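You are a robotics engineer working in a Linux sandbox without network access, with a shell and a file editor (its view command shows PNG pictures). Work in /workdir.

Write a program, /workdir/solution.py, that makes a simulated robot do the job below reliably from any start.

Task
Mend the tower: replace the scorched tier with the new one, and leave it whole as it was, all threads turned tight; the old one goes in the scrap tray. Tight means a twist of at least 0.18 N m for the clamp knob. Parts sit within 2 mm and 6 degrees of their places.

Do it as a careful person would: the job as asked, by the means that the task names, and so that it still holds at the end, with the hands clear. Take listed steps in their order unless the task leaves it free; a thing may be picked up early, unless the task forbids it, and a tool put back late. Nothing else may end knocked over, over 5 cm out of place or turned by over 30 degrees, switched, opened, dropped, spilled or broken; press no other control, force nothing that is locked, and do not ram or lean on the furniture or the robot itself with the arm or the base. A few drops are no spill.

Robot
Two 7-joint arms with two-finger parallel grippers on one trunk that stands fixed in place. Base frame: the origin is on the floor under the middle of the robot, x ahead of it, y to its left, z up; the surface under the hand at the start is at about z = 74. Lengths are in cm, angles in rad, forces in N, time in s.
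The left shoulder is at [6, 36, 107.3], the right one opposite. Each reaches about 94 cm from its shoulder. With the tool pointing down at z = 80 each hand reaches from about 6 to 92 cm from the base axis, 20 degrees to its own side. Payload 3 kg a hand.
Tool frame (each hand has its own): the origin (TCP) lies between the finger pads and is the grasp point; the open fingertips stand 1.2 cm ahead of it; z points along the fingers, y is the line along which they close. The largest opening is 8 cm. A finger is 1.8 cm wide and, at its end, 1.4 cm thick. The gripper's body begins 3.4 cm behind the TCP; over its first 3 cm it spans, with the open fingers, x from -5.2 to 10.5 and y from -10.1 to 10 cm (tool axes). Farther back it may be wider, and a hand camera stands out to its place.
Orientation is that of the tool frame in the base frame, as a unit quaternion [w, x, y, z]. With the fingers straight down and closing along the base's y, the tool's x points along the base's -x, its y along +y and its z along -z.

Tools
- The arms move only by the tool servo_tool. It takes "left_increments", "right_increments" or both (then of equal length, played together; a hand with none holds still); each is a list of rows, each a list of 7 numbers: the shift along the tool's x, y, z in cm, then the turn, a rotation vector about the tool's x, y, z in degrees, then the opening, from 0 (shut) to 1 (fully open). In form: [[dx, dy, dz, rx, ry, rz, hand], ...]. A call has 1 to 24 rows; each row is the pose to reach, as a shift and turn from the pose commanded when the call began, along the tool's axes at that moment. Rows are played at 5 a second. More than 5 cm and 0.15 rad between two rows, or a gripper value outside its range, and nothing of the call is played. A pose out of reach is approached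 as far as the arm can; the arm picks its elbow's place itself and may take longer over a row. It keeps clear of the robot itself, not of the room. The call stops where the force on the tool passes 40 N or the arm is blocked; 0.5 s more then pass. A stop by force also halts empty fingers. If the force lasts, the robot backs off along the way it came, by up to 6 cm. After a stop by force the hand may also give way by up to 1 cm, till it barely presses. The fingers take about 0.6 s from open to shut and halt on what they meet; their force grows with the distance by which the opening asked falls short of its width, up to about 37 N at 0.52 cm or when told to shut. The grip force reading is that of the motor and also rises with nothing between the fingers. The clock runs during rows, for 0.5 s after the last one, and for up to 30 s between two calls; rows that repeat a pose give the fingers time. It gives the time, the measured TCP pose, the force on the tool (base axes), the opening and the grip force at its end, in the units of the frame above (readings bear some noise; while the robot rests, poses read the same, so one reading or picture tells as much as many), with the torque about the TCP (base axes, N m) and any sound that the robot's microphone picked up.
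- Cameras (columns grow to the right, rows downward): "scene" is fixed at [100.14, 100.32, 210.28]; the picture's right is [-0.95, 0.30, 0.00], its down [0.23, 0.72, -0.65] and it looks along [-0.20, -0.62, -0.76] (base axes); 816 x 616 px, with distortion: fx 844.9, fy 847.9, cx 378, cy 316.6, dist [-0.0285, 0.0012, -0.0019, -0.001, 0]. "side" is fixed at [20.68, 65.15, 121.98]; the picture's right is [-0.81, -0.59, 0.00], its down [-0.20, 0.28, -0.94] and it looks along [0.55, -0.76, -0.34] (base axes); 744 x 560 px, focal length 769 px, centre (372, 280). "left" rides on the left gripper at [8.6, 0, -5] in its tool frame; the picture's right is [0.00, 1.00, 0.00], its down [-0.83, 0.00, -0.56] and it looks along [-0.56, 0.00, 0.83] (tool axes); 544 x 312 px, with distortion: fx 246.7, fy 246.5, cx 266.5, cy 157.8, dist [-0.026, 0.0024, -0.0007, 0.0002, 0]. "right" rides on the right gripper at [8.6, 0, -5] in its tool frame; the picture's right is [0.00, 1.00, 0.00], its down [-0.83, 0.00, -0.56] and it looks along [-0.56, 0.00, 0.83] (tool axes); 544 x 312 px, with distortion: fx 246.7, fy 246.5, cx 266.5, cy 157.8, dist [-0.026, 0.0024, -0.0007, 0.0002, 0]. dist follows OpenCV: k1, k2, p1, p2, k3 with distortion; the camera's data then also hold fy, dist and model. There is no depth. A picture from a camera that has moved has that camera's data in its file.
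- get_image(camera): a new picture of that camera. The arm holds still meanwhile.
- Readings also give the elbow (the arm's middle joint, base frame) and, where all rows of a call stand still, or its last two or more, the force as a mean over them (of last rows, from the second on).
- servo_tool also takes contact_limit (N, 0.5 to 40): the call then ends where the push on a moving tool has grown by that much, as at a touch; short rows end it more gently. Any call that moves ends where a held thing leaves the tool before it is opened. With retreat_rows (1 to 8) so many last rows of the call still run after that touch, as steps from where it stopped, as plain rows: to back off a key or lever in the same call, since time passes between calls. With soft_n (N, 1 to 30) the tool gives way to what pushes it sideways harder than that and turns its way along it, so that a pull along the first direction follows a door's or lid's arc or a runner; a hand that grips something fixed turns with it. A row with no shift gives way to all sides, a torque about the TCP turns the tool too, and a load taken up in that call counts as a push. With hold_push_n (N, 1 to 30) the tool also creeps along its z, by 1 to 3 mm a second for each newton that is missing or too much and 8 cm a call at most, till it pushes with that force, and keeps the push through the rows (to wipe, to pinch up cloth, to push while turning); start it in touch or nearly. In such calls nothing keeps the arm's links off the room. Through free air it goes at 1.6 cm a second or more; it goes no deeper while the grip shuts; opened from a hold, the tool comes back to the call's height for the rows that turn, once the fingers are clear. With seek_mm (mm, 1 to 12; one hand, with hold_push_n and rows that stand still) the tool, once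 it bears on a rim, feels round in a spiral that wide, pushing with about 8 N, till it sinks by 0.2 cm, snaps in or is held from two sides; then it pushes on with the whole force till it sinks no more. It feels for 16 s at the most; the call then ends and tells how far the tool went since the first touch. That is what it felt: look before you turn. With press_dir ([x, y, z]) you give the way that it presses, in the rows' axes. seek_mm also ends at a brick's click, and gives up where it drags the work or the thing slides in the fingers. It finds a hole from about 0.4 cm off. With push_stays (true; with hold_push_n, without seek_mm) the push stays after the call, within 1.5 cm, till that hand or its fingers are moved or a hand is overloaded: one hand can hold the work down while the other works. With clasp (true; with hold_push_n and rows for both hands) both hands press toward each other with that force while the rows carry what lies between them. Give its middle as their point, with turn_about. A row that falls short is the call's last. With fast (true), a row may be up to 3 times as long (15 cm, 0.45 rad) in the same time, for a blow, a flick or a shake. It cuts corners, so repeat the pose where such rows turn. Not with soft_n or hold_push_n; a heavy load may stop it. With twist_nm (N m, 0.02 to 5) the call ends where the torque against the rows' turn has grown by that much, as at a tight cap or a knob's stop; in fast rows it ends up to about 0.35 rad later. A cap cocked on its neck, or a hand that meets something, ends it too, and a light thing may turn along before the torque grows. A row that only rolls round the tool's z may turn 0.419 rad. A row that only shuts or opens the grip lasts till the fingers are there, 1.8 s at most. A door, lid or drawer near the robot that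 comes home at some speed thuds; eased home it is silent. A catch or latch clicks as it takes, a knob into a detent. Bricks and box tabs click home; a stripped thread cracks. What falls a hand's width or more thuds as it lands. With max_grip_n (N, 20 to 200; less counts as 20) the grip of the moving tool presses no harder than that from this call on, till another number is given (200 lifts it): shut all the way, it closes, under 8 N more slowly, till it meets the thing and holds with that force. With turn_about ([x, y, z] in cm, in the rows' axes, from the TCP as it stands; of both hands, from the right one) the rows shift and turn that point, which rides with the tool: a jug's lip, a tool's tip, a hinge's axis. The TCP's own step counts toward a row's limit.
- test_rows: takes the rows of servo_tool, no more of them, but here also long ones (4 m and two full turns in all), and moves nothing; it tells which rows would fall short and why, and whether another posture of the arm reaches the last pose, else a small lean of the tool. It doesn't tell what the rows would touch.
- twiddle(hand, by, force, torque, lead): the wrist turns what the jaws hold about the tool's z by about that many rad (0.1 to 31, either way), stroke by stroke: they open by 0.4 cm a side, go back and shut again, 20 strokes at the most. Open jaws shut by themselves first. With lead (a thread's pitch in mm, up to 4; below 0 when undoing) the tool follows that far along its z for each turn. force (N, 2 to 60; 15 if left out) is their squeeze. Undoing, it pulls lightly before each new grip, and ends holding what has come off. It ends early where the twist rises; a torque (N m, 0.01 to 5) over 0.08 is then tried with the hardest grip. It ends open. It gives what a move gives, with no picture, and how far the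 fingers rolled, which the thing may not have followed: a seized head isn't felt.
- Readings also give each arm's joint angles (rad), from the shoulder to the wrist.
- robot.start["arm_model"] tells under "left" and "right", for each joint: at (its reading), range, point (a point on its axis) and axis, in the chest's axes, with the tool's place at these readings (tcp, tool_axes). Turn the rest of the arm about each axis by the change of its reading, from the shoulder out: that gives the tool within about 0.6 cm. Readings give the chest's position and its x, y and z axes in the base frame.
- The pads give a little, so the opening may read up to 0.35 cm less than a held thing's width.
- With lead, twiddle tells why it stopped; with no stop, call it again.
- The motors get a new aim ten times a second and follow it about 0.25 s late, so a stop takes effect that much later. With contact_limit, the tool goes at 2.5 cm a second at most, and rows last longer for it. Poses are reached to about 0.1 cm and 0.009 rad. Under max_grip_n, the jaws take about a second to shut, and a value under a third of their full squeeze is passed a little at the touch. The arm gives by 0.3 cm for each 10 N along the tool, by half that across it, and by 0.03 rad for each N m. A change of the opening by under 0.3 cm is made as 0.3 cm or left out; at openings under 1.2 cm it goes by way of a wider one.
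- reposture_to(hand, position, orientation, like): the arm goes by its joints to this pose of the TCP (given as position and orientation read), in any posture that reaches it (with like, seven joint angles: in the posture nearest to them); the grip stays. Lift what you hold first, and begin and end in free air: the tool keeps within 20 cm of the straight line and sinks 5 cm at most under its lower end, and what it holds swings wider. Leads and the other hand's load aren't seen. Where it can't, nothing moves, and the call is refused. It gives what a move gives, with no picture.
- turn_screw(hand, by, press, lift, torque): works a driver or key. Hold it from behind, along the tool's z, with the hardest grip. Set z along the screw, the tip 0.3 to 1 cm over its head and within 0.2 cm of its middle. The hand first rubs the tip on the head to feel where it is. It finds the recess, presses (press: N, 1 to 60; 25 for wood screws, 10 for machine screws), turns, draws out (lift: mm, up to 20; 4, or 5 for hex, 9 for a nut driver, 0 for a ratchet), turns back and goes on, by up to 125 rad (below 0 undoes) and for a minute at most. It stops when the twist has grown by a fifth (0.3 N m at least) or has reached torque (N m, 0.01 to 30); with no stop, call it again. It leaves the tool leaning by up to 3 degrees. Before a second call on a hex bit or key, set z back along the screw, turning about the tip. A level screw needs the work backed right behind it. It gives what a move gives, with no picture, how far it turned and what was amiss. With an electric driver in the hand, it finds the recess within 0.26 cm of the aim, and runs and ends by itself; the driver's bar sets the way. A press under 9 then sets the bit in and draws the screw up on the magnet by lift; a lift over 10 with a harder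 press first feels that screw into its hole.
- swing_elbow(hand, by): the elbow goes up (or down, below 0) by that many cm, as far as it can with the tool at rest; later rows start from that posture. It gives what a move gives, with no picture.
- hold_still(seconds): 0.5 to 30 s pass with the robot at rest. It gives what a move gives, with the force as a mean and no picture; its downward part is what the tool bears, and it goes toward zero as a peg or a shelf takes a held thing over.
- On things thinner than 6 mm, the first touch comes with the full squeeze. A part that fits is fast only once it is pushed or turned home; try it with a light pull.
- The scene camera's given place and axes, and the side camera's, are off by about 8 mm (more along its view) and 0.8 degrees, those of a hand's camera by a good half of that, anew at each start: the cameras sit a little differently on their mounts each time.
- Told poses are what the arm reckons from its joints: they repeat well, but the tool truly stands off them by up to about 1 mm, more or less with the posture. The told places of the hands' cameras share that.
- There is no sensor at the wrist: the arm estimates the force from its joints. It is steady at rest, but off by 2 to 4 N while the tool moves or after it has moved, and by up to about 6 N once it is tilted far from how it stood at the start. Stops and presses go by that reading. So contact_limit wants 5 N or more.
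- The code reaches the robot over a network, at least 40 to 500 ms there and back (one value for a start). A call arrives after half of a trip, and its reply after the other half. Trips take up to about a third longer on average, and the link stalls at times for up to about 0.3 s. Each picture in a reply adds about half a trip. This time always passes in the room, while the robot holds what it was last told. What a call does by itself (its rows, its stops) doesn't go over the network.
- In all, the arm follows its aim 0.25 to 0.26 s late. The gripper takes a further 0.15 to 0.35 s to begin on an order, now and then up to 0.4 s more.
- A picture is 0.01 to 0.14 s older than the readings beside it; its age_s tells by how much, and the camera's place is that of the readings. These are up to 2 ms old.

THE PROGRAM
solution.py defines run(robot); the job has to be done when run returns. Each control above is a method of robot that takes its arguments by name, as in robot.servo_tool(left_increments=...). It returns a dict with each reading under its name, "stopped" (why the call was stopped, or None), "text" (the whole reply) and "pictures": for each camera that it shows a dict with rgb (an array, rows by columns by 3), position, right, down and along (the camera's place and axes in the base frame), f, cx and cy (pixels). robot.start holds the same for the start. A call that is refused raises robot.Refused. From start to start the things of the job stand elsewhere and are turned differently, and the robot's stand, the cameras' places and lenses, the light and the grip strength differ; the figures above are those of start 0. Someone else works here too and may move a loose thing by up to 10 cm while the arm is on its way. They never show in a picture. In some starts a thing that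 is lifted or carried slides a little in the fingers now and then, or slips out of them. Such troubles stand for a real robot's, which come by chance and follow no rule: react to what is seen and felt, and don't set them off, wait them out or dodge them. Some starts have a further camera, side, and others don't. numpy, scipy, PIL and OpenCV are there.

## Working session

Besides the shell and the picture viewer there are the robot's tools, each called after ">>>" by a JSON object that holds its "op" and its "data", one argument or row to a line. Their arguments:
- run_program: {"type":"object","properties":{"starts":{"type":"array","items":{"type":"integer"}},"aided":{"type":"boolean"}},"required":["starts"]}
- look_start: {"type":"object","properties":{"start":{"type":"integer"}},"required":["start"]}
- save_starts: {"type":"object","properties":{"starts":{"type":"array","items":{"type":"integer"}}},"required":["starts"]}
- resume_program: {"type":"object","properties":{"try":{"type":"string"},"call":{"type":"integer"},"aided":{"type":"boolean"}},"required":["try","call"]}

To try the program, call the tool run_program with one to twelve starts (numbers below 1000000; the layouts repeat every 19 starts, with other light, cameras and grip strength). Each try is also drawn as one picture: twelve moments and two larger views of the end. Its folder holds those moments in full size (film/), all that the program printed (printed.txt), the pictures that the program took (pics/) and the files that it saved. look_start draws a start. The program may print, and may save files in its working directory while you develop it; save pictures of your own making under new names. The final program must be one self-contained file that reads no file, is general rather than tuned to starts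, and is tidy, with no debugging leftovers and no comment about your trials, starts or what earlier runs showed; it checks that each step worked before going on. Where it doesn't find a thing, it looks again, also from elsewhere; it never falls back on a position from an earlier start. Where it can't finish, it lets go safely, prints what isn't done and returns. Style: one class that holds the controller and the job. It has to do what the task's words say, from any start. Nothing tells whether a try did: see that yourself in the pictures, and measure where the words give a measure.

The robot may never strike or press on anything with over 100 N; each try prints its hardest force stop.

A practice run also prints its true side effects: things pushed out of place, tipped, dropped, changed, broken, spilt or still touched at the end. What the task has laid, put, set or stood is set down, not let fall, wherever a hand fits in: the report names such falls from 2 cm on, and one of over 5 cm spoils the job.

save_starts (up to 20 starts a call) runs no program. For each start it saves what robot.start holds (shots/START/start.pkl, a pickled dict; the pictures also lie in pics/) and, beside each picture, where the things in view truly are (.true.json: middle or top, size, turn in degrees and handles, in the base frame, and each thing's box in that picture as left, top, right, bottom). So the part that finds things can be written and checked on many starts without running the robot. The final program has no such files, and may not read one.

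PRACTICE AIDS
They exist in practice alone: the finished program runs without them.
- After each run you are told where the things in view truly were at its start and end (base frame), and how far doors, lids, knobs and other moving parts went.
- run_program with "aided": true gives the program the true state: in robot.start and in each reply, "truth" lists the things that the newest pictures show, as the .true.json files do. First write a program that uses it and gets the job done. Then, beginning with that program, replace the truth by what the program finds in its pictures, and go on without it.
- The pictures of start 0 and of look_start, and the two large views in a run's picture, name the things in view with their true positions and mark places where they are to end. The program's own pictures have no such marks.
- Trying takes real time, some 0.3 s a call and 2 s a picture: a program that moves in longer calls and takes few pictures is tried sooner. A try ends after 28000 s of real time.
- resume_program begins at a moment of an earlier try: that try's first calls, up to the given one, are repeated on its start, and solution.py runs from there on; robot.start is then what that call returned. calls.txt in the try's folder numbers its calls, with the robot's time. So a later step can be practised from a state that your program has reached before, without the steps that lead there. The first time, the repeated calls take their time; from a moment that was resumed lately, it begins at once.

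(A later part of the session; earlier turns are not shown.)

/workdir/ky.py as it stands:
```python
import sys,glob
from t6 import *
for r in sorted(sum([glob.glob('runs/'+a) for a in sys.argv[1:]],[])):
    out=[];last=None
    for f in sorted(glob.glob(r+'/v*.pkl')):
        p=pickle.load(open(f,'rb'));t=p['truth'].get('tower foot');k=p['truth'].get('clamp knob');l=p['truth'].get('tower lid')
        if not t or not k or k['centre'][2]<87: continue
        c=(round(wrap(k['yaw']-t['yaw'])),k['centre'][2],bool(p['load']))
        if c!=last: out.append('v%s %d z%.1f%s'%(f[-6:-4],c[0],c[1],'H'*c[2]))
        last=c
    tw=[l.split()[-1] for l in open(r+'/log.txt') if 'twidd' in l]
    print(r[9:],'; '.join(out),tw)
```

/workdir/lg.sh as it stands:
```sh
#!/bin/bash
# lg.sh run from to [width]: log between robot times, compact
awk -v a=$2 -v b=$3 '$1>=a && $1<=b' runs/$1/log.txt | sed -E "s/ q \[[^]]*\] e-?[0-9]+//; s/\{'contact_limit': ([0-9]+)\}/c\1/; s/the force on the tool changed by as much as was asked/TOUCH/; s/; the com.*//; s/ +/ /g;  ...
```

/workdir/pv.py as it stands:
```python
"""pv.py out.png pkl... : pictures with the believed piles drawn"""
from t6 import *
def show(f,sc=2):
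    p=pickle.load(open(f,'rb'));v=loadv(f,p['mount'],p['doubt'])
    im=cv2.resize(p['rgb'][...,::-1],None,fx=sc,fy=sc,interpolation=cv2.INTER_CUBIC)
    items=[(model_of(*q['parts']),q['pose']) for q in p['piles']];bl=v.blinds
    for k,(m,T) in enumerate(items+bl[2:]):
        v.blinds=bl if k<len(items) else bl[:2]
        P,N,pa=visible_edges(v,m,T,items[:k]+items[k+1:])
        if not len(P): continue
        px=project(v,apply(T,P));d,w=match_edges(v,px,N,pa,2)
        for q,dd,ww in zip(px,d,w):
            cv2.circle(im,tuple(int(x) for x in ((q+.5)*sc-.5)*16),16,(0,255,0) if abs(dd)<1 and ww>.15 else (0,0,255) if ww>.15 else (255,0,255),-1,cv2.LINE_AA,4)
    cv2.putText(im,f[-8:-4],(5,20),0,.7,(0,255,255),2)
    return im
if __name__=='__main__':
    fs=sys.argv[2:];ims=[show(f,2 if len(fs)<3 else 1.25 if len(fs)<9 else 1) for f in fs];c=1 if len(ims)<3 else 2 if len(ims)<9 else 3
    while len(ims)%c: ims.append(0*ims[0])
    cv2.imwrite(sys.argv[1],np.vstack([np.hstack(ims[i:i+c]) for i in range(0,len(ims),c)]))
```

>>> {"op": "run_program", "data": {
  "starts": [89,108,88,91,80,94],
  "aided": true
}}

```text
start 89: the program ran to its end; ended at 519 s after 274 calls; force stops 0; side effects: none; picture: runs/026_start89/film.png
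truly, at the start (base frame, cm): tower foot middle [82.1, 12.8, 81.0], turned -5.0 degrees; new tier middle [67.3, 9.3, 76.0], turned -107.0 degrees; socket tier middle [82.1, 12.8, 81.6], turned -5.0 degrees; charger tier middle [82.1, 12.8, 84.6], turned -5.0 degrees; tower lid middle [82.1, 12.8, 86.2], turned -5.0 degrees; clamp knob middle [82.1, 12.8, 88.1], turned -5.0 degrees; scorched tier middle [82.1, 12.8, 78.0], turned -5.0 degrees; scrap tray top [63.0, -6.5, 74.4], turned 159.0 degrees; scrap tray middle [63.0, -6.5, 75.2], turned 159.0 degrees; thin pin middle [72.0, 61.0, 77.7], turned -90.0 degrees; thin pin middle [72.0, 64.0, 77.7], turned -90.0 degrees
truly, at the end (base frame, cm): tower foot middle [80.7, 13.4, 81.0], turned -3.0 degrees; new tier middle [80.7, 13.4, 78.0], turned -93.0 degrees; socket tier middle [80.7, 13.3, 81.6], turned -3.0 degrees; charger tier middle [80.7, 13.3, 84.6], turned -3.0 degrees; tower lid middle [80.7, 13.3, 86.2], turned -3.0 degrees; clamp knob middle [80.7, 13.4, 88.1], turned 50.0 degrees; scorched tier middle [63.0, -6.4, 76.4], turned -21.0 degrees; scrap tray top [63.0, -6.5, 74.4], turned 159.0 degrees
The tower is mended.
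robot 519 s, real 928 s, calls 274

start 108: the program ran to its end; ended at 562 s after 297 calls; force stops 0; side effects: none; picture: runs/026_start108/film.png
truly, at the start (base frame, cm): tower foot middle [82.1, 12.8, 81.0], turned -5.0 degrees; new tier middle [67.3, 9.3, 76.0], turned -107.0 degrees; socket tier middle [82.1, 12.8, 81.6], turned -5.0 degrees; charger tier middle [82.1, 12.8, 84.6], turned -5.0 degrees; tower lid middle [82.1, 12.8, 86.2], turned -5.0 degrees; clamp knob middle [82.1, 12.8, 88.1], turned -5.0 degrees; scorched tier middle [82.1, 12.8, 78.0], turned -5.0 degrees; scrap tray top [63.0, -6.5, 74.4], turned 159.0 degrees; scrap tray middle [63.0, -6.5, 75.2], turned 159.0 degrees
truly, at the end (base frame, cm): tower foot middle [80.8, 13.3, 81.0], turned -6.0 degrees; new tier middle [80.8, 13.3, 78.0], turned -96.0 degrees; socket tier middle [80.9, 13.3, 81.6], turned -6.0 degrees; charger tier middle [80.8, 13.3, 84.6], turned -6.0 degrees; tower lid middle [80.8, 13.3, 86.2], turned -6.0 degrees; clamp knob middle [80.8, 13.3, 88.1], turned 53.0 degrees; scorched tier middle [63.0, -6.5, 76.4], turned -20.0 degrees; scrap tray top [63.0, -6.5, 74.4], turned 159.0 degrees
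Mishap: the scorched part slipped out of the right hand.
The tower is mended.
robot 562 s, real 997 s, calls 297

start 88: the program ran to its end; ended at 571 s after 278 calls; force stops 0; side effects: none; picture: runs/026_start88/film.png
truly, at the start (base frame, cm): tower foot middle [74.7, 14.0, 81.0], turned -101.0 degrees; new tier middle [57.2, 0.5, 76.0], turned -101.0 degrees; socket tier middle [74.7, 14.0, 81.6], turned -101.0 degrees; charger tier middle [74.7, 14.0, 84.6], turned -101.0 degrees; tower lid middle [74.7, 14.0, 86.2], turned -101.0 degrees; clamp knob middle [74.7, 14.0, 88.1], turned -101.0 degrees; scorched tier middle [74.7, 14.0, 78.0], turned -101.0 degrees; scrap tray top [82.0, -5.8, 74.4], turned 2.0 degrees; thin pin middle [72.0, 56.0, 77.7], turned -90.0 degrees; thin pin middle [72.0, 59.0, 77.7], turned -90.0 degrees; scrap tray middle [82.0, -5.8, 75.2], turned 2.0 degrees
truly, at the end (base frame, cm): tower foot middle [74.8, 13.9, 81.0], turned -103.0 degrees; new tier middle [74.8, 13.8, 78.0], turned -104.0 degrees; socket tier middle [74.9, 13.8, 81.6], turned -104.0 degrees; charger tier middle [74.8, 13.9, 84.6], turned -104.0 degrees; tower lid middle [74.8, 13.9, 86.2], turned -104.0 degrees; clamp knob middle [74.8, 13.9, 88.1], turned -44.0 degrees; scorched tier middle [82.1, -5.8, 76.4], turned 167.0 degrees; scrap tray top [82.0, -5.8, 74.4], turned 2.0 degrees
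The tower is mended.
robot 571 s, real 1056 s, calls 278

start 91: the program ran to its end; ended at 633 s after 312 calls; force stops 0; side effects: none; picture: runs/026_start91/film.png
truly, at the start (base frame, cm): tower foot middle [69.6, 17.2, 81.0], turned -50.0 degrees; new tier middle [63.0, 4.0, 76.0], turned 84.0 degrees; socket tier middle [69.6, 17.2, 81.6], turned -50.0 degrees; charger tier middle [69.6, 17.2, 84.6], turned -50.0 degrees; tower lid middle [69.6, 17.2, 86.2], turned -50.0 degrees; clamp knob middle [69.6, 17.2, 88.1], turned -50.0 degrees; scorched tier middle [69.6, 17.2, 78.0], turned -50.0 degrees; scrap tray top [74.5, -16.0, 74.4], turned -90.0 degrees; scrap tray middle [74.5, -16.0, 75.2], turned -90.0 degrees
truly, at the end (base frame, cm): tower foot middle [69.4, 17.9, 81.0], turned -49.0 degrees; new tier middle [69.4, 17.9, 78.0], turned 40.0 degrees; socket tier middle [69.5, 17.9, 81.6], turned -49.0 degrees; charger tier middle [69.4, 17.9, 84.6], turned -49.0 degrees; tower lid middle [69.4, 17.8, 86.2], turned -48.0 degrees; clamp knob middle [69.4, 17.9, 88.1], turned 13.0 degrees; scorched tier middle [74.5, -15.9, 76.4], turned -90.0 degrees; scrap tray top [74.5, -16.0, 74.4], turned -90.0 degrees
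Mishap: the foot part cannot be made out.
The tower is mended.
robot 633 s, real 1131 s, calls 312

start 80: the program ran to its end; ended at 502 s after 256 calls; force stops 0; side effects: none; picture: runs/026_start80/film.png
truly, at the start (base frame, cm): tower foot middle [69.7, 9.9, 81.0], turned -157.0 degrees; new tier middle [74.9, -2.7, 76.0], turned -80.0 degrees; socket tier middle [69.7, 9.9, 81.6], turned -157.0 degrees; charger tier middle [69.7, 9.9, 84.6], turned -157.0 degrees; tower lid middle [69.7, 9.9, 86.2], turned -157.0 degrees; clamp knob middle [69.7, 9.9, 88.1], turned -157.0 degrees; scorched tier middle [69.7, 9.9, 78.0], turned -157.0 degrees; scrap tray top [79.5, -21.0, 74.4], turned -90.0 degrees; scrap tray middle [79.5, -21.0, 75.2], turned -90.0 degrees; thin pin middle [67.0, 56.0, 77.7], turned -90.0 degrees
truly, at the end (base frame, cm): tower foot middle [69.8, 10.3, 81.0], turned -157.0 degrees; new tier middle [69.9, 10.3, 78.0], turned -68.0 degrees; socket tier middle [69.9, 10.2, 81.6], turned -158.0 degrees; charger tier middle [69.9, 10.2, 84.6], turned -158.0 degrees; tower lid middle [69.9, 10.2, 86.2], turned -158.0 degrees; clamp knob middle [69.8, 10.3, 88.1], turned -111.0 degrees; scorched tier middle [79.5, -21.0, 76.4], turned 179.0 degrees; scrap tray top [79.5, -21.0, 74.4], turned -90.0 degrees
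The tower is mended.
robot 502 s, real 866 s, calls 256

start 94: the program ran to its end; ended at 629 s after 293 calls; force stops 0; side effects: none; picture: runs/026_start94/film.png
truly, at the start (base frame, cm): tower foot middle [65.2, 3.6, 81.0], turned -151.0 degrees; new tier middle [77.5, -21.3, 76.0], turned -98.0 degrees; socket tier middle [65.2, 3.6, 81.6], turned -151.0 degrees; charger tier middle [65.2, 3.6, 84.6], turned -151.0 degrees; tower lid middle [65.2, 3.6, 86.2], turned -151.0 degrees; clamp knob middle [65.2, 3.6, 88.1], turned -151.0 degrees; scorched tier middle [65.2, 3.6, 78.0], turned -151.0 degrees; scrap tray top [83.8, -6.0, 74.4], turned 177.0 degrees
truly, at the end (base frame, cm): tower foot middle [65.3, 3.3, 81.0], turned -148.0 degrees; new tier middle [65.3, 3.3, 78.0], turned -149.0 degrees; socket tier middle [65.3, 3.3, 81.6], turned -149.0 degrees; charger tier middle [65.3, 3.3, 84.6], turned -149.0 degrees; tower lid middle [65.2, 3.3, 86.2], turned -148.0 degrees; clamp knob middle [65.3, 3.3, 88.1], turned -76.0 degrees; scorched tier middle [83.7, -6.4, 76.4], turned 133.0 degrees; scrap tray top [83.8, -6.0, 74.4], turned 177.0 degrees
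The tower is mended.
robot 629 s, real 1067 s, calls 293
```

```bash
cd /workdir; python3 ky.py '026*'; grep -n "cannot be made out" -B12 runs/026_start91/log.txt | cut -c1-250 | tail -30
```

```text
start108 v01 0 z88.1; v09 108 z90.4H; v74 116 z90.8H; v75 116 z91.2H; v76 116 z88.7; v80 59 z88.1 ['2.793', '0.017']
start80 v01 0 z88.1; v08 100 z90.5H; v67 113 z99.2H; v68 113 z91.2H; v69 113 z88.7; v73 46 z88.1 ['7.54', '0.017']
start88 v01 0 z88.1; v08 109 z90.5H; v68 132 z99.3H; v69 132 z91.2H; v70 132 z88.7; v74 59 z88.1 ['7.994', '3.403', '0.017']
start89 v01 0 z88.1; v10 111 z90.5H; v69 118 z94.3H; v70 118 z91.2H; v71 118 z88.7; v75 53 z88.1 ['2.793', '0.017']
start91 v01 0 z88.1; v08 103 z90.6H; v81 140 z99.2H; v82 140 z91.2H; v83 139 z88.7; v87 62 z88.1 ['7.994', '0.035', '0.035']
start94 v01 0 z88.1; v08 103 z90.5H; v69 139 z99.3H; v70 139 z91.2H; v71 139 z88.7; v76 72 z88.1 ['7.365', '0.035']
186-  272    #143 servo l 2 {'contact_limit': 12} [62.92, 3.17, 76.96] F [2.1, -5.1, 1.5] T0.40 o 7.99 q [0.7, 1.1, 0.1, 1.2, -0.8, 1.5, -0.6] e16  
187-  274    #144 servo l 1  [62.91, 3.15, 76.96] F [2.9, -4.4, 2.1] T0.46 o 5.37 q [0.7, 1.1, 0.1, 1.2, -0.8, 1.5, -0.6] e16  
188-  276    #145 servo l 4  [62.96, 3.15, 79.95] F [3.9, -2.2, -1.6] T0.48 o 5.37 q [0.6, 1.0, 0.1, 1.2, -0.8, 1.5, -0.7] e16  
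189-  276   look v042 [63.  3. 80. 84. 40.] | HOLD n121 s0.98 d[-0.01  0.05 -0.02] r[-0.4 -1.1 -0.3] new [0.06 0.14 0.04] y0; foot [ 0.04  0.29 -0.01] y1 n168 s0.70 e0.15*; sock [-0.07  0.01  0.05] y3 n201 s0.60 e0.16
190-  276 STEP call 146 ['fo'] ['knob', 'lid', 'charger', 'socket', 'scorched'] cpu 23 real 449
191-  276  plan new left (40, 2.9) from 84 to foot [69.64 17.89] 45
192-  278    #147 servo l 7  [62.18, 10.48, 80.95] F [2.9, -3.3, -2.1] T0.54 o 5.37 q [0.6, 0.6, 0.0, 1.9, -1.3, 0.9, -0.7] e22  
193-  278   look v043 [62. 10. 81. 45. 40.] | HOLD n121 s0.99 d[-0.05 -0.02 -0.07] r[-0.5 -1.2 -0.3] new [ 0.19  0.08 -0.05] y1; foot [ 0.04  0.29 -0.01] y1 n149 s0.64 e0.14; sock [ 0.25 -0.05  0.05] y1 n68 s0.88 e0.15*
194-  281    #149 servo l 6  [59.03, 20.1, 80.88] F [2.2, -2.2, 0.7] T0.57 o 5.37 q [0.5, 0.5, -0.1, 2.2, -1.5, 0.8, -0.6] e25  
195-  281   look v044 [59. 20. 81. 45. 40.] | HOLD n121 s0.98 d[-0.03  0.01 -0.08] r[-0.5 -1.3 -0.3] new [ 0.13  0.11 -0.03] y1; foot [ 0.04  0.29 -0.01] y1 n167 s0.63 e0.14
196-  284    #151 servo l 9  [71.72, 7.23, 81.15] F [0.9, 0.2, -0.7] T0.32 o 5.37 q [0.5, 0.9, 0.0, 1.5, -1.2, 0.9, -0.9] e21  
197-  284   look v045 [72.  7. 81. 45. 40.] | HOLD n121 s0.97 d[-0.06 -0.02 -0.04] r[-0.3 -1.4 -0.5] new [0.13 0.02 0.04] y1; foot [ 0.04  0.29 -0.01] y1 n163 s0.64 e0.14
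198:  284 MISHAP the foot part cannot be made out
```

View /workdir/runs/026_start89/film.png

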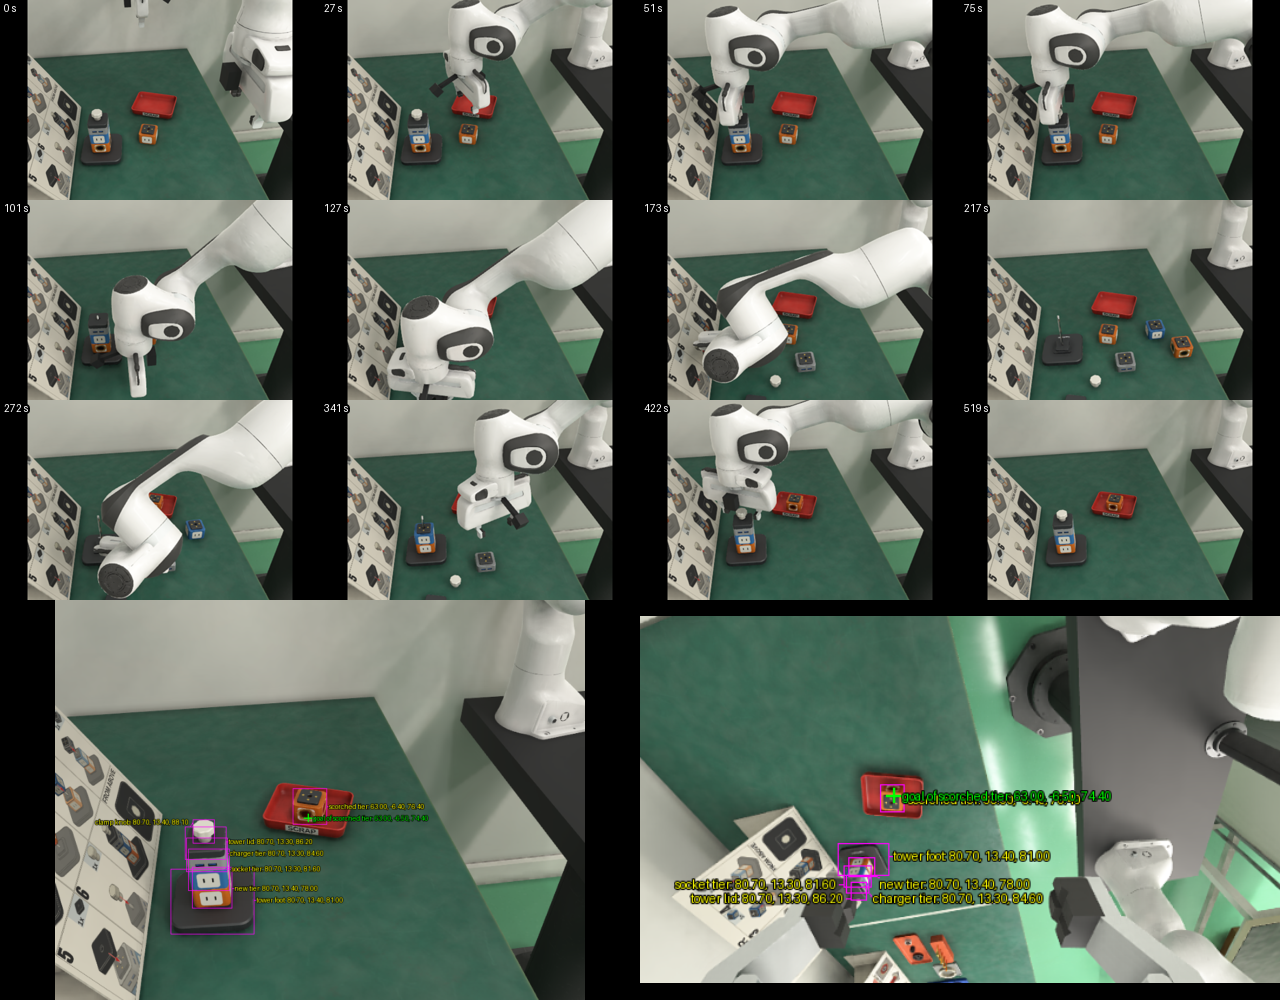

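```bash
cd /workdir; ./lg.sh 026_start91 284 330 260 | head -50; cat src/b_eye.py
```

```text
 284 #151 l 9 [71.72, 7.23, 81.15] F [0.9, 0.2, -0.7] T0.32 o 5.37 
 284 look v045 [72. 7. 81. 45. 40.] | HOLD n121 s0.97 d[-0.06 -0.02 -0.04] r[-0.3 -1.4 -0.5] new [0.13 0.02 0.04] y1; foot [0.04 0.29 -0.01] y1 n163 s0.64 e0.14
 284 MISHAP the foot part cannot be made out
 290 #153 l 24 [69.94, 16.43, 93.47] F [2.0, -3.0, -1.8] T-0.10 o 5.37 
 291 #154 l 4 [69.61, 17.93, 93.92] F [1.7, 0.6, -0.6] T0.02 o 5.37 
 295 #156 l 16 [69.64, 17.86, 94.0] F [4.5, -2.3, -1.0] T-0.03 o 5.37 
 298 #158 l 8 [69.61, 17.95, 94.01] F [0.9, -1.7, -0.7] T-0.04 o 5.37 
 299 #159 repos l 0 [69.62, 17.96, 94.06] F [0.0, -0.2, -2.4] T-0.01 o 5.37 
 302 #160 l 10 [69.61, 17.85, 93.95] F [3.0, -1.1, 0.5] T0.03 o 5.37 
 302 identify v048 ['tray [0.12 0.1 -0.1 ] y-0 e0.2', 'leaf [0.46 -0.02 -0.05] y0 e0.2', 'knob [0.02 0.08 -0. ] y24 e0.2', 'lid [-0.14 0.2 0.05] y-1 e0.2', 'char [-0.06 0.18 0.05] y-1 e0.2', 'sock [0.25 -0.05 0.05] y1 e0.2', 'scor [0.07 0.07 0.05] y-0 e0.2'] m
 310 #162 l 24 [62.77, 19.86, 93.92] F [3.2, -2.1, 0.9] T0.00 o 5.37 
 312 #163 l 6 [61.22, 20.38, 100.33] F [2.6, -1.1, -1.1] T0.02 o 5.37 
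 316 #165 l 16 [61.1, 20.28, 100.19] F [1.8, 0.0, 0.6] T-0.02 o 5.37 
 320 #167 l 16 [61.19, 20.31, 100.27] F [2.3, -1.9, -1.2] T-0.01 o 5.37 
 320 identify v051 ['tray [0.12 0.1 -0.1 ] y-0 e0.2', 'leaf [0.46 -0.02 -0.05] y0 e0.2', 'knob [0.02 0.08 -0. ] y24 e0.2', 'lid [-0.14 0.2 0.05] y-1 e0.2', 'char [-0.06 0.18 0.05] y-1 e0.2', 'sock [0.25 -0.05 0.05] y1 e0.2', 'scor [0.07 0.07 0.05] y-0 e0.2', '
 320 plan new left (40, 2.9) from 19 to spot [61. 33.] 45
 325 #169 l 8 [60.63, 27.78, 85.3] F [3.7, -2.4, 1.1] T0.42 o 5.37 
 327 #170 repos l 0 [60.66, 27.8, 85.3] F [1.3, -1.3, -1.4] T0.27 o 5.37 
 329 #171 l 5 [60.29, 32.3, 79.55] F [3.3, -2.1, -0.5] T0.50 o 5.37 
 329 look v052 [60. 32. 80. 45. 40.] | HOLD n121 s0.98 d[-0.06 -0.02 -0.05] r[-0.1 -1.6 -0.5] new [0.1 0.1 0.05] y-0; knob [0.19 0.17 -0. ] y31 n38 s1.00 e0.18*; foot [0.23 0.47 -0. ] y1 n43 s0.65 e0.22
 330 #173 l 1 [60.34, 32.29, 78.74] F [2.0, -2.2, 1.5] T0.39 o 5.37 


# Each paint's brightness, redness and blueness against the mat's, and how much they vary.
TONES = np.array([[0.00, 0.03, 0.01, 0.50, 0.12, 0.06],
                  [0.15, 1.05, -0.55, 0.55, 0.25, 0.35],
                  [0.15, -0.15, 0.55, 0.50, 0.35, 0.17],
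                  [0.35, 0.38, 0.15, 0.35, 0.09, 0.08],
                  [-0.25, 0.42, 0.15, 0.35, 0.09, 0.07],
                  [0.75, 0.43, 0.10, 0.35, 0.08, 0.08],
                  [0.55, 0.52, -0.35, 0.35, 0.12, 0.25],
                  [-0.90, 0.45, 0.12, 0.60, 0.20, 0.15],
                  [0.00, 1.45, 0.04, 0.45, 0.22, 0.10],
                  [0.00, 0.55, -0.05, 0.90, 0.18, 0.22],
                  [0.65, 0.45, 0.08, 0.70, 0.10, 0.10]], np.float32)
# How far a pose may be off along and about its axes: of a thing that lies flat, anyhow, or in the fingers.
RESTING = (5.0, 5.0, 0.01, 0.03, 0.03, 30.0)
LEANING = (5.0, 5.0, 0.8, 15.0, 15.0, 30.0)
HELD = (0.6, 0.1, 0.6, 2.0, 6.0, 2.0)


def make_view(picture, mount, doubt, blinds):
    """A picture with its camera, corrected by the mount's error, and how like each paint it is."""
    told = frame(picture["position"])
    told[:3, :3] = Rotation.from_matrix(np.c_[picture["right"], picture["down"], picture["along"]]).as_matrix()
    rgb = picture["rgb"].astype(np.float32)
    view = SimpleNamespace(pose=told @ mount, doubt=doubt, blinds=blinds, rgb=rgb, size=np.array(rgb.shape[1::-1]),
                           dist=np.array(picture.get("dist", np.zeros(5)), float),
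                           centre=np.array([picture["cx"], picture["cy"]]),
                           focal=np.array([picture["f"], picture.get("fy", picture["f"])]))
    logs = np.log(cv2.GaussianBlur(rgb, (0, 0), 0.6) + 10)
    tone = np.dstack([logs.mean(2), logs[..., 0] - logs[..., 1], logs[..., 2] - logs[..., 1]])
    green = (tone[..., 1] < min(np.percentile(tone[..., 1], 10) + 0.28, -0.15)) & (tone[..., 2] < 0)
    probes = project(view, GRID[::4, ::4].reshape(-1, 3))
    columns, rows = probes[in_picture(view, probes)].astype(int).T
    mat = tone[rows, columns][green[rows, columns]]
    tone -= np.median(mat if len(mat) > 8 else tone[green] if green.any() else tone[0], axis=0)
    distance = (((tone[:, :, None] - TONES[:, :3]) / TONES[:, 3:]) ** 2).sum(3)
    view.like = np.ascontiguousarray(1 / (1 + (distance / 5) ** 2).transpose(2, 0, 1))
    return view


def in_picture(view, pixels, border=2):
    return ((pixels > border) & (pixels < view.size - 1 - border)).all(-1)


def visible_edges(view, model, pose, others):
    """The model's edge points between two paints, their normals in the picture and those paints."""
    eye, turn = view.pose[:3, 3], pose[:3, :3].T
    points = apply(pose, model.edges[:, :3])
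    pixels = project(view, points)
    facing = np.einsum("nkd,nd->nk", model.edges[:, 6:].reshape(-1, 2, 3) @ turn, points - eye)
    keep = np.flatnonzero(in_picture(view, pixels, 4) & (facing.min(1) < 0))
    if not len(keep):
        return np.zeros((0, 3)), np.zeros((0, 2)), np.zeros((0, 2), int)
    points, pixels = points[keep], pixels[keep]
    normals = unit(project(view, points + 0.01 * model.edges[keep, 3:6] @ turn) - pixels)[:, ::-1] * (1, -1)
    beside = pixels[:, None] + np.array([-2.0, -0.1, 0.1, 2.0])[:, None] * normals[:, None]
    depths, paints = cast([(model, pose), *others, *view.blinds], eye, rays_through(view, beside.reshape(-1, 2)))
    depths, paints = depths.reshape(-1, 4), paints.reshape(-1, 4)
    good = ((paints[:, 0] == paints[:, 1]) & (paints[:, 1] != paints[:, 2]) & (paints[:, 2] == paints[:, 3])
            & (paints != UNKNOWN).all(1)
            & (np.abs(depths[:, 1:3].min(1) - np.linalg.norm(points - eye, axis=1)) < 0.25))
    return model.edges[keep[good], :3], normals[good], paints[good, 1:3]


def match_edges(view, pixels, normals, paints, reach):
    """How far along its normal each edge lies in the picture, and how well the paints fit there."""
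    steps = np.arange(-reach - 2.5, reach + 2.6, 0.5)
    lines = pixels[:, None] + steps[:, None] * normals[:, None]
    tangents = normals[:, None, ::-1] * (1, -1)
    colours = sum(sample(view.rgb, lines + k * tangents) for k in (-1, 0, 1)) / 3
    slope = np.linalg.norm(ndimage.gaussian_filter1d(colours, 1.4, axis=1, order=1), axis=2)
    like, rows = np.array([sample(layer, lines) for layer in view.like]), np.arange(len(pixels))
    fitting = np.sqrt(like[paints[:, 0], rows, :-10] * like[paints[:, 1], rows, 10:])
    before, here, after = slope[:, 4:-6], slope[:, 5:-5], slope[:, 6:-4]
    worth = fitting * here / (here + 4) * (here >= before) * (here > after)
    best = np.argmax(worth / (1 + (steps[5:-5] / reach) ** 2), axis=1)
    shift = (before - after) / np.minimum(2 * (before + after - 2 * here), -1e-6)
    return steps[5 + best] + 0.5 * np.clip(shift[rows, best], -0.5, 0.5), worth[rows, best]


def fit(views, model, pose, others=(), slack=RESTING, axes=np.eye(3)):
    """Pull the model's edges onto those in one camera's views.

    Gives the pose and its likely error, the error of the camera's mount, the number of edge points
    in sight and the share of them that the pictures bear out.
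    """
    leeway = np.r_[slack, np.full(6, views[0].doubt)]
    pivot = frame(apply(pose, model.centre))
    pivot[:3, :3] = axes
    local, change = np.linalg.inv(pivot) @ pose, np.zeros(12)
    distance = np.linalg.norm(pivot[:3, 3] - views[0].pose[:3, 3])
    span, tolerance = np.multiply((0.7 + 3 * views[0].doubt, model.tolerance), views[0].focal[0] / distance)

    def moved(by):
        mount = frame(by[6:9], by[9:])
        return pivot @ frame(by[:3], by[3:6]) @ local, mount, [altered(view, pose=view.pose @ mount) for view in views]

    def positions(by):
        place, _, cameras = moved(by)
        return np.concatenate([(project(view, apply(place, points)) * normals).sum(1)
                               for view, (points, normals, _) in zip(cameras, edges)])

    for reach in np.geomspace(np.clip(span, 6, 40), max(2, 1.3 * tolerance), 5).round():
        place, mount, cameras = moved(change)
        edges = [visible_edges(view, model, place, others) for view in cameras]
        found = [match_edges(view, project(view, apply(place, points)), normals, paints, reach)
                 for view, (points, normals, paints) in zip(cameras, edges) if len(points)]
        if not found:
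            return SimpleNamespace(pose=pose, slack=slack, error=np.inf, mount=np.eye(4), count=0, support=0.0)
        misses, worth = np.concatenate(found, axis=1)
        start = positions(change)
        slopes = np.array([positions(change + nudge) - start for nudge in 1e-3 * np.eye(12)]).T * 1e3
        step = np.zeros(12)
        for scale in np.linspace(reach / 2, reach / 4, 5):
            weights = worth / (1 + ((misses - slopes @ step) / scale) ** 2) ** 2 / max(1, reach / 6) ** 2
            covariance = np.linalg.inv((slopes.T * weights) @ slopes + np.diag(leeway ** -2))
            step = covariance @ ((slopes.T * weights) @ misses - change / leeway ** 2)
        change += step
    place, mount, _ = moved(change)
    borne = (np.abs(misses - slopes @ step) < max(1.0, tolerance)) & (worth > 0.15)
    error = 2 * np.sqrt(covariance[0, 0] + covariance[1, 1]) + 0.002 * distance
    return SimpleNamespace(pose=place, slack=slack, error=error, mount=mount, count=len(borne), support=borne.mean())


def halo(corners):
    """Points just outside a shape, with the side from which the mat is seen at each of them."""
    angles = np.radians(np.arange(0, 360, 15))
    ways, points, normals = np.c_[np.cos(angles), np.sin(angles), 0 * angles], [], []
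    for level, outward in ((corners[:, 2].min(), 1), (corners[:, 2].max(), -1)):
        rim = corners[np.abs(corners[:, 2] - level) < 1.0]
        centre = np.r_[rim[:, :2].mean(0), level]
        spans = (((rim - centre) @ ways.T).max(0) + 0.7) / np.maximum(ways @ ways.T, 1e-6)
        points.append(centre + ways * spans.min(1)[:, None])
        normals.append(outward * ways + 0.3 * UP)
    return np.vstack(points), np.vstack(normals)


def likeness(view, layers, clear, model, pose, places):
    """How well the paints fit the model, posed so and shifted to each place, with mat round it."""
    points, normals, paints = (values[:200] for values in model.skin)
    ring, sides = halo(apply(pose, model.corners))
    spots = places[:, None] + np.r_[apply(pose, points), ring]
    pixels = project(view, spots)
    facing = np.maximum((unit(view.pose[:3, 3] - spots) * np.r_[normals @ pose[:3, :3].T, sides]).sum(2), 0)
    seen = in_picture(view, pixels) * sample(clear, pixels) * facing
    paints, scores, total = np.r_[paints, np.full(len(ring), MAT)], 0.0, 0.0
    for paint in np.unique(paints):
        own = paints == paint
        weight = seen[:, own].sum(1) + 1e-6
        like = (sample(layers[paint], pixels[:, own]) * seen[:, own]).sum(1) / weight
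        scores += np.sqrt(weight) * np.log((like + 0.05) / 0.4)
        total += np.sqrt(facing[:, own].sum(1))
    return scores / total


def unexplained(view, scene):
    """A mask of the picture, 0 where the hand or a thing of the scene is seen."""
    rows, columns = np.mgrid[1:view.size[1]:3, 1:view.size[0]:3]
    rays = rays_through(view, np.c_[columns.ravel(), rows.ravel()])
    hidden = np.isfinite(cast(view.blinds, view.pose[:3, 3], rays)[0])
    paints = cast(scene, view.pose[:3, 3], rays)[1]
    like = view.like[np.minimum(paints, PRINT), rows.ravel(), columns.ravel()]
    known = hidden | (paints >= PRINT) | ((paints != MAT) & (like > 0.2))
    return cv2.resize(np.float32(~known).reshape(rows.shape), tuple(view.size), interpolation=cv2.INTER_NEAREST)


def likely_poses(view, clear, model, poses, places, count=3):
    """The likeliest of these poses of the model, each shifted to any of these places."""
    places = places[in_picture(view, project(view, places + apply(poses[0], model.centre)), -10)]
    if not len(places):
        return []
    size = int(np.clip(200 / (view.pose[2, 3] - TABLE), 3, 13)) | 1
    soft = [cv2.blur(layer, (3, 3)) for layer in view.like]
    wide = [cv2.dilate(layer, np.ones((size, size))) for layer in soft]
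    wide[MAT], wide[RED], wide[PRINT] = soft[MAT], soft[RED], soft[PRINT]
    scores = np.max([likeness(view, wide, clear, model, pose, places) for pose in poses[::3]], axis=0)
    nearby, found = box(np.linspace(-1.2, 1.2, 7), np.linspace(-1.2, 1.2, 7), [0]), []
    while len(found) < count and scores.max() > 0:
        place = places[scores.argmax()]
        scores[np.linalg.norm(places - place, axis=1) < 3] = -1
        fine = np.array([likeness(view, soft, clear, model, pose, place + nearby) for pose in poses])
        k, spot = np.unravel_index(fine.argmax(), fine.shape)
        found.append(frame(place + nearby[spot]) @ poses[k])
    return found


def trusted(found, least=40):
    return found.count >= least and found.support >= 0.68


def merit(found):
    """How much speaks for a fit; a pose that is flat and upright needs less."""
    upright = found.pose[2, 2]
    doubt = (found.slack is LEANING) * (0.2 if upright > 0.995 else 0.08) + 0.03 * (upright < 0.9)
    return (found.support - 0.5 - doubt) * np.sqrt(found.count)
```

```bash
cd /workdir; python3 pv.py v/a.png runs/026_start91/v043.pkl runs/026_start91/v044.pkl runs/026_start91/v045.pkl runs/026_start91/v046.pkl; cat src/a_geom.py
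```

```text
"""Mend the socket tower: swap the scorched tier for the new one and clamp the tower again.

Lengths are in cm. A hand's stance is (x, y, z, heading, pitch), the angles in degrees: the
fingers point along the heading, pitched down from level, and close along a level line.
"""
from functools import lru_cache
from itertools import product
from types import SimpleNamespace

import cv2
import numpy as np
from scipy import ndimage
from scipy.spatial import ConvexHull
from scipy.spatial.transform import Rotation

TABLE = 74.0
UP = np.array([0.0, 0.0, 1.0])
GRID = np.stack(np.meshgrid(np.arange(36.0, 96), np.arange(-42.0, 40), TABLE, indexing="ij"), -1)[:, :, 0]

# How far each part raises the one that sits on it.
RISE = {"foot": 2.0, "scorched": 3.6, "new": 3.6, "socket": 3.6, "charger": 2.4, "lid": 1.3,
        "knob": 2.4, "tray": 2.2, "leaflet": 26.5}
MENDED = ("foot", "new", "socket", "charger", "lid", "knob")
ROD_TIP = 14.0
THREAD = 0.6
BOSS = 0.5
TRAY_FLOOR = 0.4

MAT, ORANGE, BLUE, GREY, DARK, WHITE, GOLD, BLACK, RED, BURNT, PRINT, UNKNOWN = range(12)


def frame(position=(0, 0, 0), turn=(0, 0, 0)):
    """A 4 x 4 pose from a position and a rotation vector in degrees."""
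    pose = np.eye(4)
    pose[:3, :3] = Rotation.from_rotvec(turn, degrees=True).as_matrix()
    pose[:3, 3] = position
    return pose


def apply(pose, points):
    return points @ pose[:3, :3].T + pose[:3, 3]


def unit(vectors):
    return vectors / np.maximum(np.linalg.norm(vectors, axis=-1, keepdims=True), 1e-9)


def altered(record, **changes):
    return SimpleNamespace(**{**vars(record), **changes})


def height_of(parts):
    return sum(RISE[name] for name in parts)


def outline(half, radius, z=0.0):
    """The corners of a level, rounded rectangle."""
    angles = (np.arange(4)[:, None] + np.linspace(0, 1, 5)) * np.pi / 2
    centres = np.array([[1, 1], [-1, 1], [-1, -1], [1, -1]]) * (np.asarray(half) - radius)
    xy = centres[:, None] + radius * np.stack([np.cos(angles), np.sin(angles)], -1)
    return np.c_[xy.reshape(-1, 2), np.full(20, z)]


def prism(half, radius, low, high, chamfer=0.0):
    return np.r_[outline(half, radius, low), outline(half, radius, high - chamfer),
                 outline(np.asarray(half) - chamfer, radius - chamfer, high)]


def box(xs, ys, zs):
    return np.array(list(product(xs, ys, zs)), float)


def shapes_of(name):
    """A part's convex solids (corners, paint) and flat marks (pose, half size, radius, paint)."""
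    rise = RISE[name]
    if name == "tray":
        return [(np.r_[outline((7.2, 5.7), 1.1), outline((7.5, 6.0), 1.4, rise)], RED)], []
    if name == "leaflet":
        sheet = np.r_[box((0, 0.3), (-21, 21), [0]), box((14.2, 14.5), (-21, 21), [rise])]
        return [(sheet, PRINT), (box((0.3, 19.3), (-21, 21), (0, 0.1)), UNKNOWN)], []
    if name == "knob":
        return [(prism(0.92, 0.92, 0, 1.25), WHITE), (prism(1.48, 1.48, 1.25, rise, 0.2), WHITE)], []
    if name == "lid":
        rim = prism(2.67, 0.7, 0, BOSS)
        walls = [(rim[rim @ way > 1.96], DARK) for way in np.r_[np.eye(3)[:2], -np.eye(3)[:2]]]
        holes = [(frame(rise * UP), 0.55, 0.55, BLACK), (frame(BOSS * UP, (180, 0, 0)), 0.34, 0.34, BLACK)]
        return [(prism(2.67, 0.7, BOSS, rise, 0.27), DARK), *walls], holes
    boss = (prism(1.91, 0.4, rise, rise + BOSS, 0.1), DARK)
    if name == "foot":
        return [(prism(6.0, 1.95, 0, 1.5, 0.3), DARK), (prism(2.7, 0.7, 1.5, rise, 0.1), DARK), boss,
                (prism(0.3, 0.3, rise, ROD_TIP), UNKNOWN)], []
    top = frame((rise + BOSS) * UP)
    marks = [(top, 0.52, 0.52, BLACK)]
    for quarter in range(4):
        side = frame(turn=90 * quarter * UP)
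        face = side @ frame((2.7, 0, 0), (0, 90, 0))
        marks.append((side @ top @ frame((1.19, 0, 0)), 0.23, 0.23, GOLD))
        if name == "charger":
            marks += [(face @ frame((-1.08, y, 0)), (0.23, 0.6), 0.05, BLUE) for y in (-0.89, 0.89)]
        else:
            marks.append((face @ frame((-1.72, 0, 0)), (1.37, 1.65), 0.5, BURNT if name == "scorched" else WHITE))
    paint = {"socket": BLUE, "charger": GREY}.get(name, ORANGE)
    return [(prism(2.7, 0.7, 0, rise, 0.1), paint), boss], marks


def spread(start, end, spacing):
    """Points spread evenly along a line, none at its ends."""
    count = max(1, round(np.linalg.norm(end - start) / spacing))
    return start + (np.arange(count)[:, None] + 0.5) / count * (end - start)


def make_model(solids, marks=(), tolerance=0.06):
    """What the eye needs of a shape: its faces' planes, points on its edges and on its skin."""
    model = SimpleNamespace(solids=[], marks=[], pieces=[corners for corners, _ in solids], tolerance=tolerance)
    model.corners = np.vstack(model.pieces)
    edges, triangles, normals, owners = [], [], [], []

    for corners, paint in solids:
        hull = ConvexHull(corners)
        centre = (corners.min(0) + corners.max(0)) / 2
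        model.solids.append((np.unique(hull.equations.round(5), axis=0), paint, centre,
                             np.linalg.norm(corners - centre, axis=1).max()))
        for i, (simplex, neighbours) in enumerate(zip(hull.simplices, hull.neighbors)):
            triangles.append(corners[simplex])
            normals.append(hull.equations[i, :3])
            owners.append(shaded(paint, hull.equations[i, 2]))
            for k, j in enumerate(neighbours):
                if j > i and hull.equations[i, :3] @ hull.equations[j, :3] < 0.999:
                    start, end = corners[np.delete(simplex, k)]
                    edges += [np.r_[point, unit(end - start), hull.equations[[i, j], :3].ravel()]
                              for point in spread(start, end, 0.35)]
    for pose, half, radius, paint in marks:
        core, rim = np.r_[np.broadcast_to(half, 2) - radius, 0], outline(half, radius)[np.arange(20) % 5 % 2 == 0]
        model.marks.append((np.linalg.inv(pose), core[:2], radius, paint))
        for start, end in zip(rim, np.roll(rim, 1, 0)):
            for point in spread(start, end, 0.35) if np.linalg.norm(end - start) > 1e-6 else ():
                inner = np.clip(point, -core, core)
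                edges.append(np.r_[apply(pose, inner + radius * unit(point - inner)),
                                   pose[:3, :3] @ unit(end - start), pose[:3, 2], -pose[:3, 2]])
    model.edges = np.array(edges)

    rng, triangles = np.random.default_rng(0), np.array(triangles)
    area = np.linalg.norm(np.cross(*(triangles[:, 1:] - triangles[:, :1]).transpose(1, 0, 2)), axis=1)
    picks = rng.choice(len(area), 1200, p=area / area.sum())
    points = np.einsum("nk,nkd->nd", rng.dirichlet(np.ones(3), len(picks)), triangles[picks])
    normals, paints = np.array(normals)[picks], paint_marks(model, points, np.array(owners)[picks])
    bare = paints != UNKNOWN
    for planes, *_ in model.solids:
        bare &= ((points + 0.05 * normals) @ planes[:, :3].T + planes[:, 3]).max(1) > 0
    model.skin = points[bare], normals[bare], paints[bare]
    model.centre = (model.corners.min(0) + model.corners.max(0)) / 2
    return model


def shaded(paint, upward):
    """The steep faces of dark parts look black."""
    return np.where((paint == DARK) & (np.abs(upward) < 0.5), BLACK, paint)


def paint_marks(model, points, paints):
    for inverse, core, radius, paint in model.marks:
        local = apply(inverse, points)
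        outside = np.linalg.norm(np.maximum(np.abs(local[:, :2]) - core, 0), axis=1)
        paints = np.where((np.abs(local[:, 2]) < 0.02) & (outside < radius), paint, paints)
    return paints


@lru_cache(maxsize=None)
def model_of(*parts):
    """The model of these parts, stacked from the bottom up."""
    solids, marks, level = [], [], 0.0
    for name in parts:
        own_solids, own_marks = shapes_of(name)
        solids += [(corners + level * UP, paint) for corners, paint in own_solids]
        marks += [(frame(level * UP) @ pose, *rest) for pose, *rest in own_marks]
        level += RISE[name]
    return make_model(solids, marks, {"tray": 0.18, "knob": 0.1, "lid": 0.1}.get(parts[0], 0.06))


def resting(model, tilt):
    """The model's pose when it lies on the origin, tipped by the tilt toward x."""
    pose = frame(turn=(0, tilt, 0)) @ frame(-model.centre)
    pose[2, 3] -= apply(pose, model.corners)[:, 2].min()
    return pose


@lru_cache(maxsize=None)
def finger_model():
    """The finger on the tool's +y side, with its pad at y = 0."""
    shank = np.r_[box((-1.1, 1.1), (0.5, 1.6), [-0.3]), box((-1.2, 1.2), (0.6, 2.9), [-3.4])]
    return make_model([(box((-1.0, 1.0), (0.0, 1.55), (-0.8, 1.3)), UNKNOWN), (shank, UNKNOWN)])


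def cast(scene, origin, rays):
    """How far each ray goes among the (model, pose) pairs, and the paint that it meets."""
    depths, paints = np.full(len(rays), np.inf), np.full(len(rays), MAT)
    for model, pose in scene:
        start, ways = apply(np.linalg.inv(pose), origin), rays @ pose[:3, :3]
        met = np.zeros(len(rays), bool)
        for planes, paint, centre, radius in model.solids:
            near = np.flatnonzero(np.linalg.norm(np.cross(ways, centre - start), axis=1) < radius)
            slope = ways[near] @ planes[:, :3].T + 1e-12
            reach = -(planes[:, :3] @ start + planes[:, 3]) / slope
            entries = np.where(slope < 0, reach, -np.inf)
            enter, leave = entries.max(1), np.where(slope > 0, reach, np.inf).min(1)
            hit = (enter > 0) & (enter < leave) & (enter < depths[near])
            depths[near[hit]], met[near[hit]] = enter[hit], True
            paints[near[hit]] = shaded(paint, planes[entries[hit].argmax(1), :3] @ pose[2, :3])
        paints[met] = paint_marks(model, start + ways[met] * depths[met, None], paints[met])
    return depths, paints


def project(view, points):
    """Pixels of points in the base frame; far outside the picture for those behind the lens."""
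    local = (points - view.pose[:3, 3]) @ view.pose[:3, :3]
    depth = np.maximum(local[..., 2], 1e-3)
    x, y = np.clip(local[..., 0] / depth, -2, 2), np.clip(local[..., 1] / depth, -2, 2)
    k1, k2, p1, p2, k3 = view.dist
    r = x * x + y * y
    gain = 1 + r * (k1 + r * (k2 + r * k3))
    return view.centre + view.focal * np.stack([x * gain + 2 * p1 * x * y + p2 * (r + 2 * x * x),
                                                y * gain + 2 * p2 * x * y + p1 * (r + 2 * y * y)], -1)


def rays_through(view, pixels):
    flat = cv2.undistortPoints(((pixels - view.centre) / view.focal)[:, None], np.eye(3), view.dist)
    return unit(np.c_[flat[:, 0], np.ones(len(flat))]) @ view.pose[:3, :3].T


def sample(image, pixels):
    """The image at these pixels, a two-dimensional array of them."""
    return cv2.remap(image, pixels.astype(np.float32), None, cv2.INTER_LINEAR,
                     borderMode=cv2.BORDER_REPLICATE)
```

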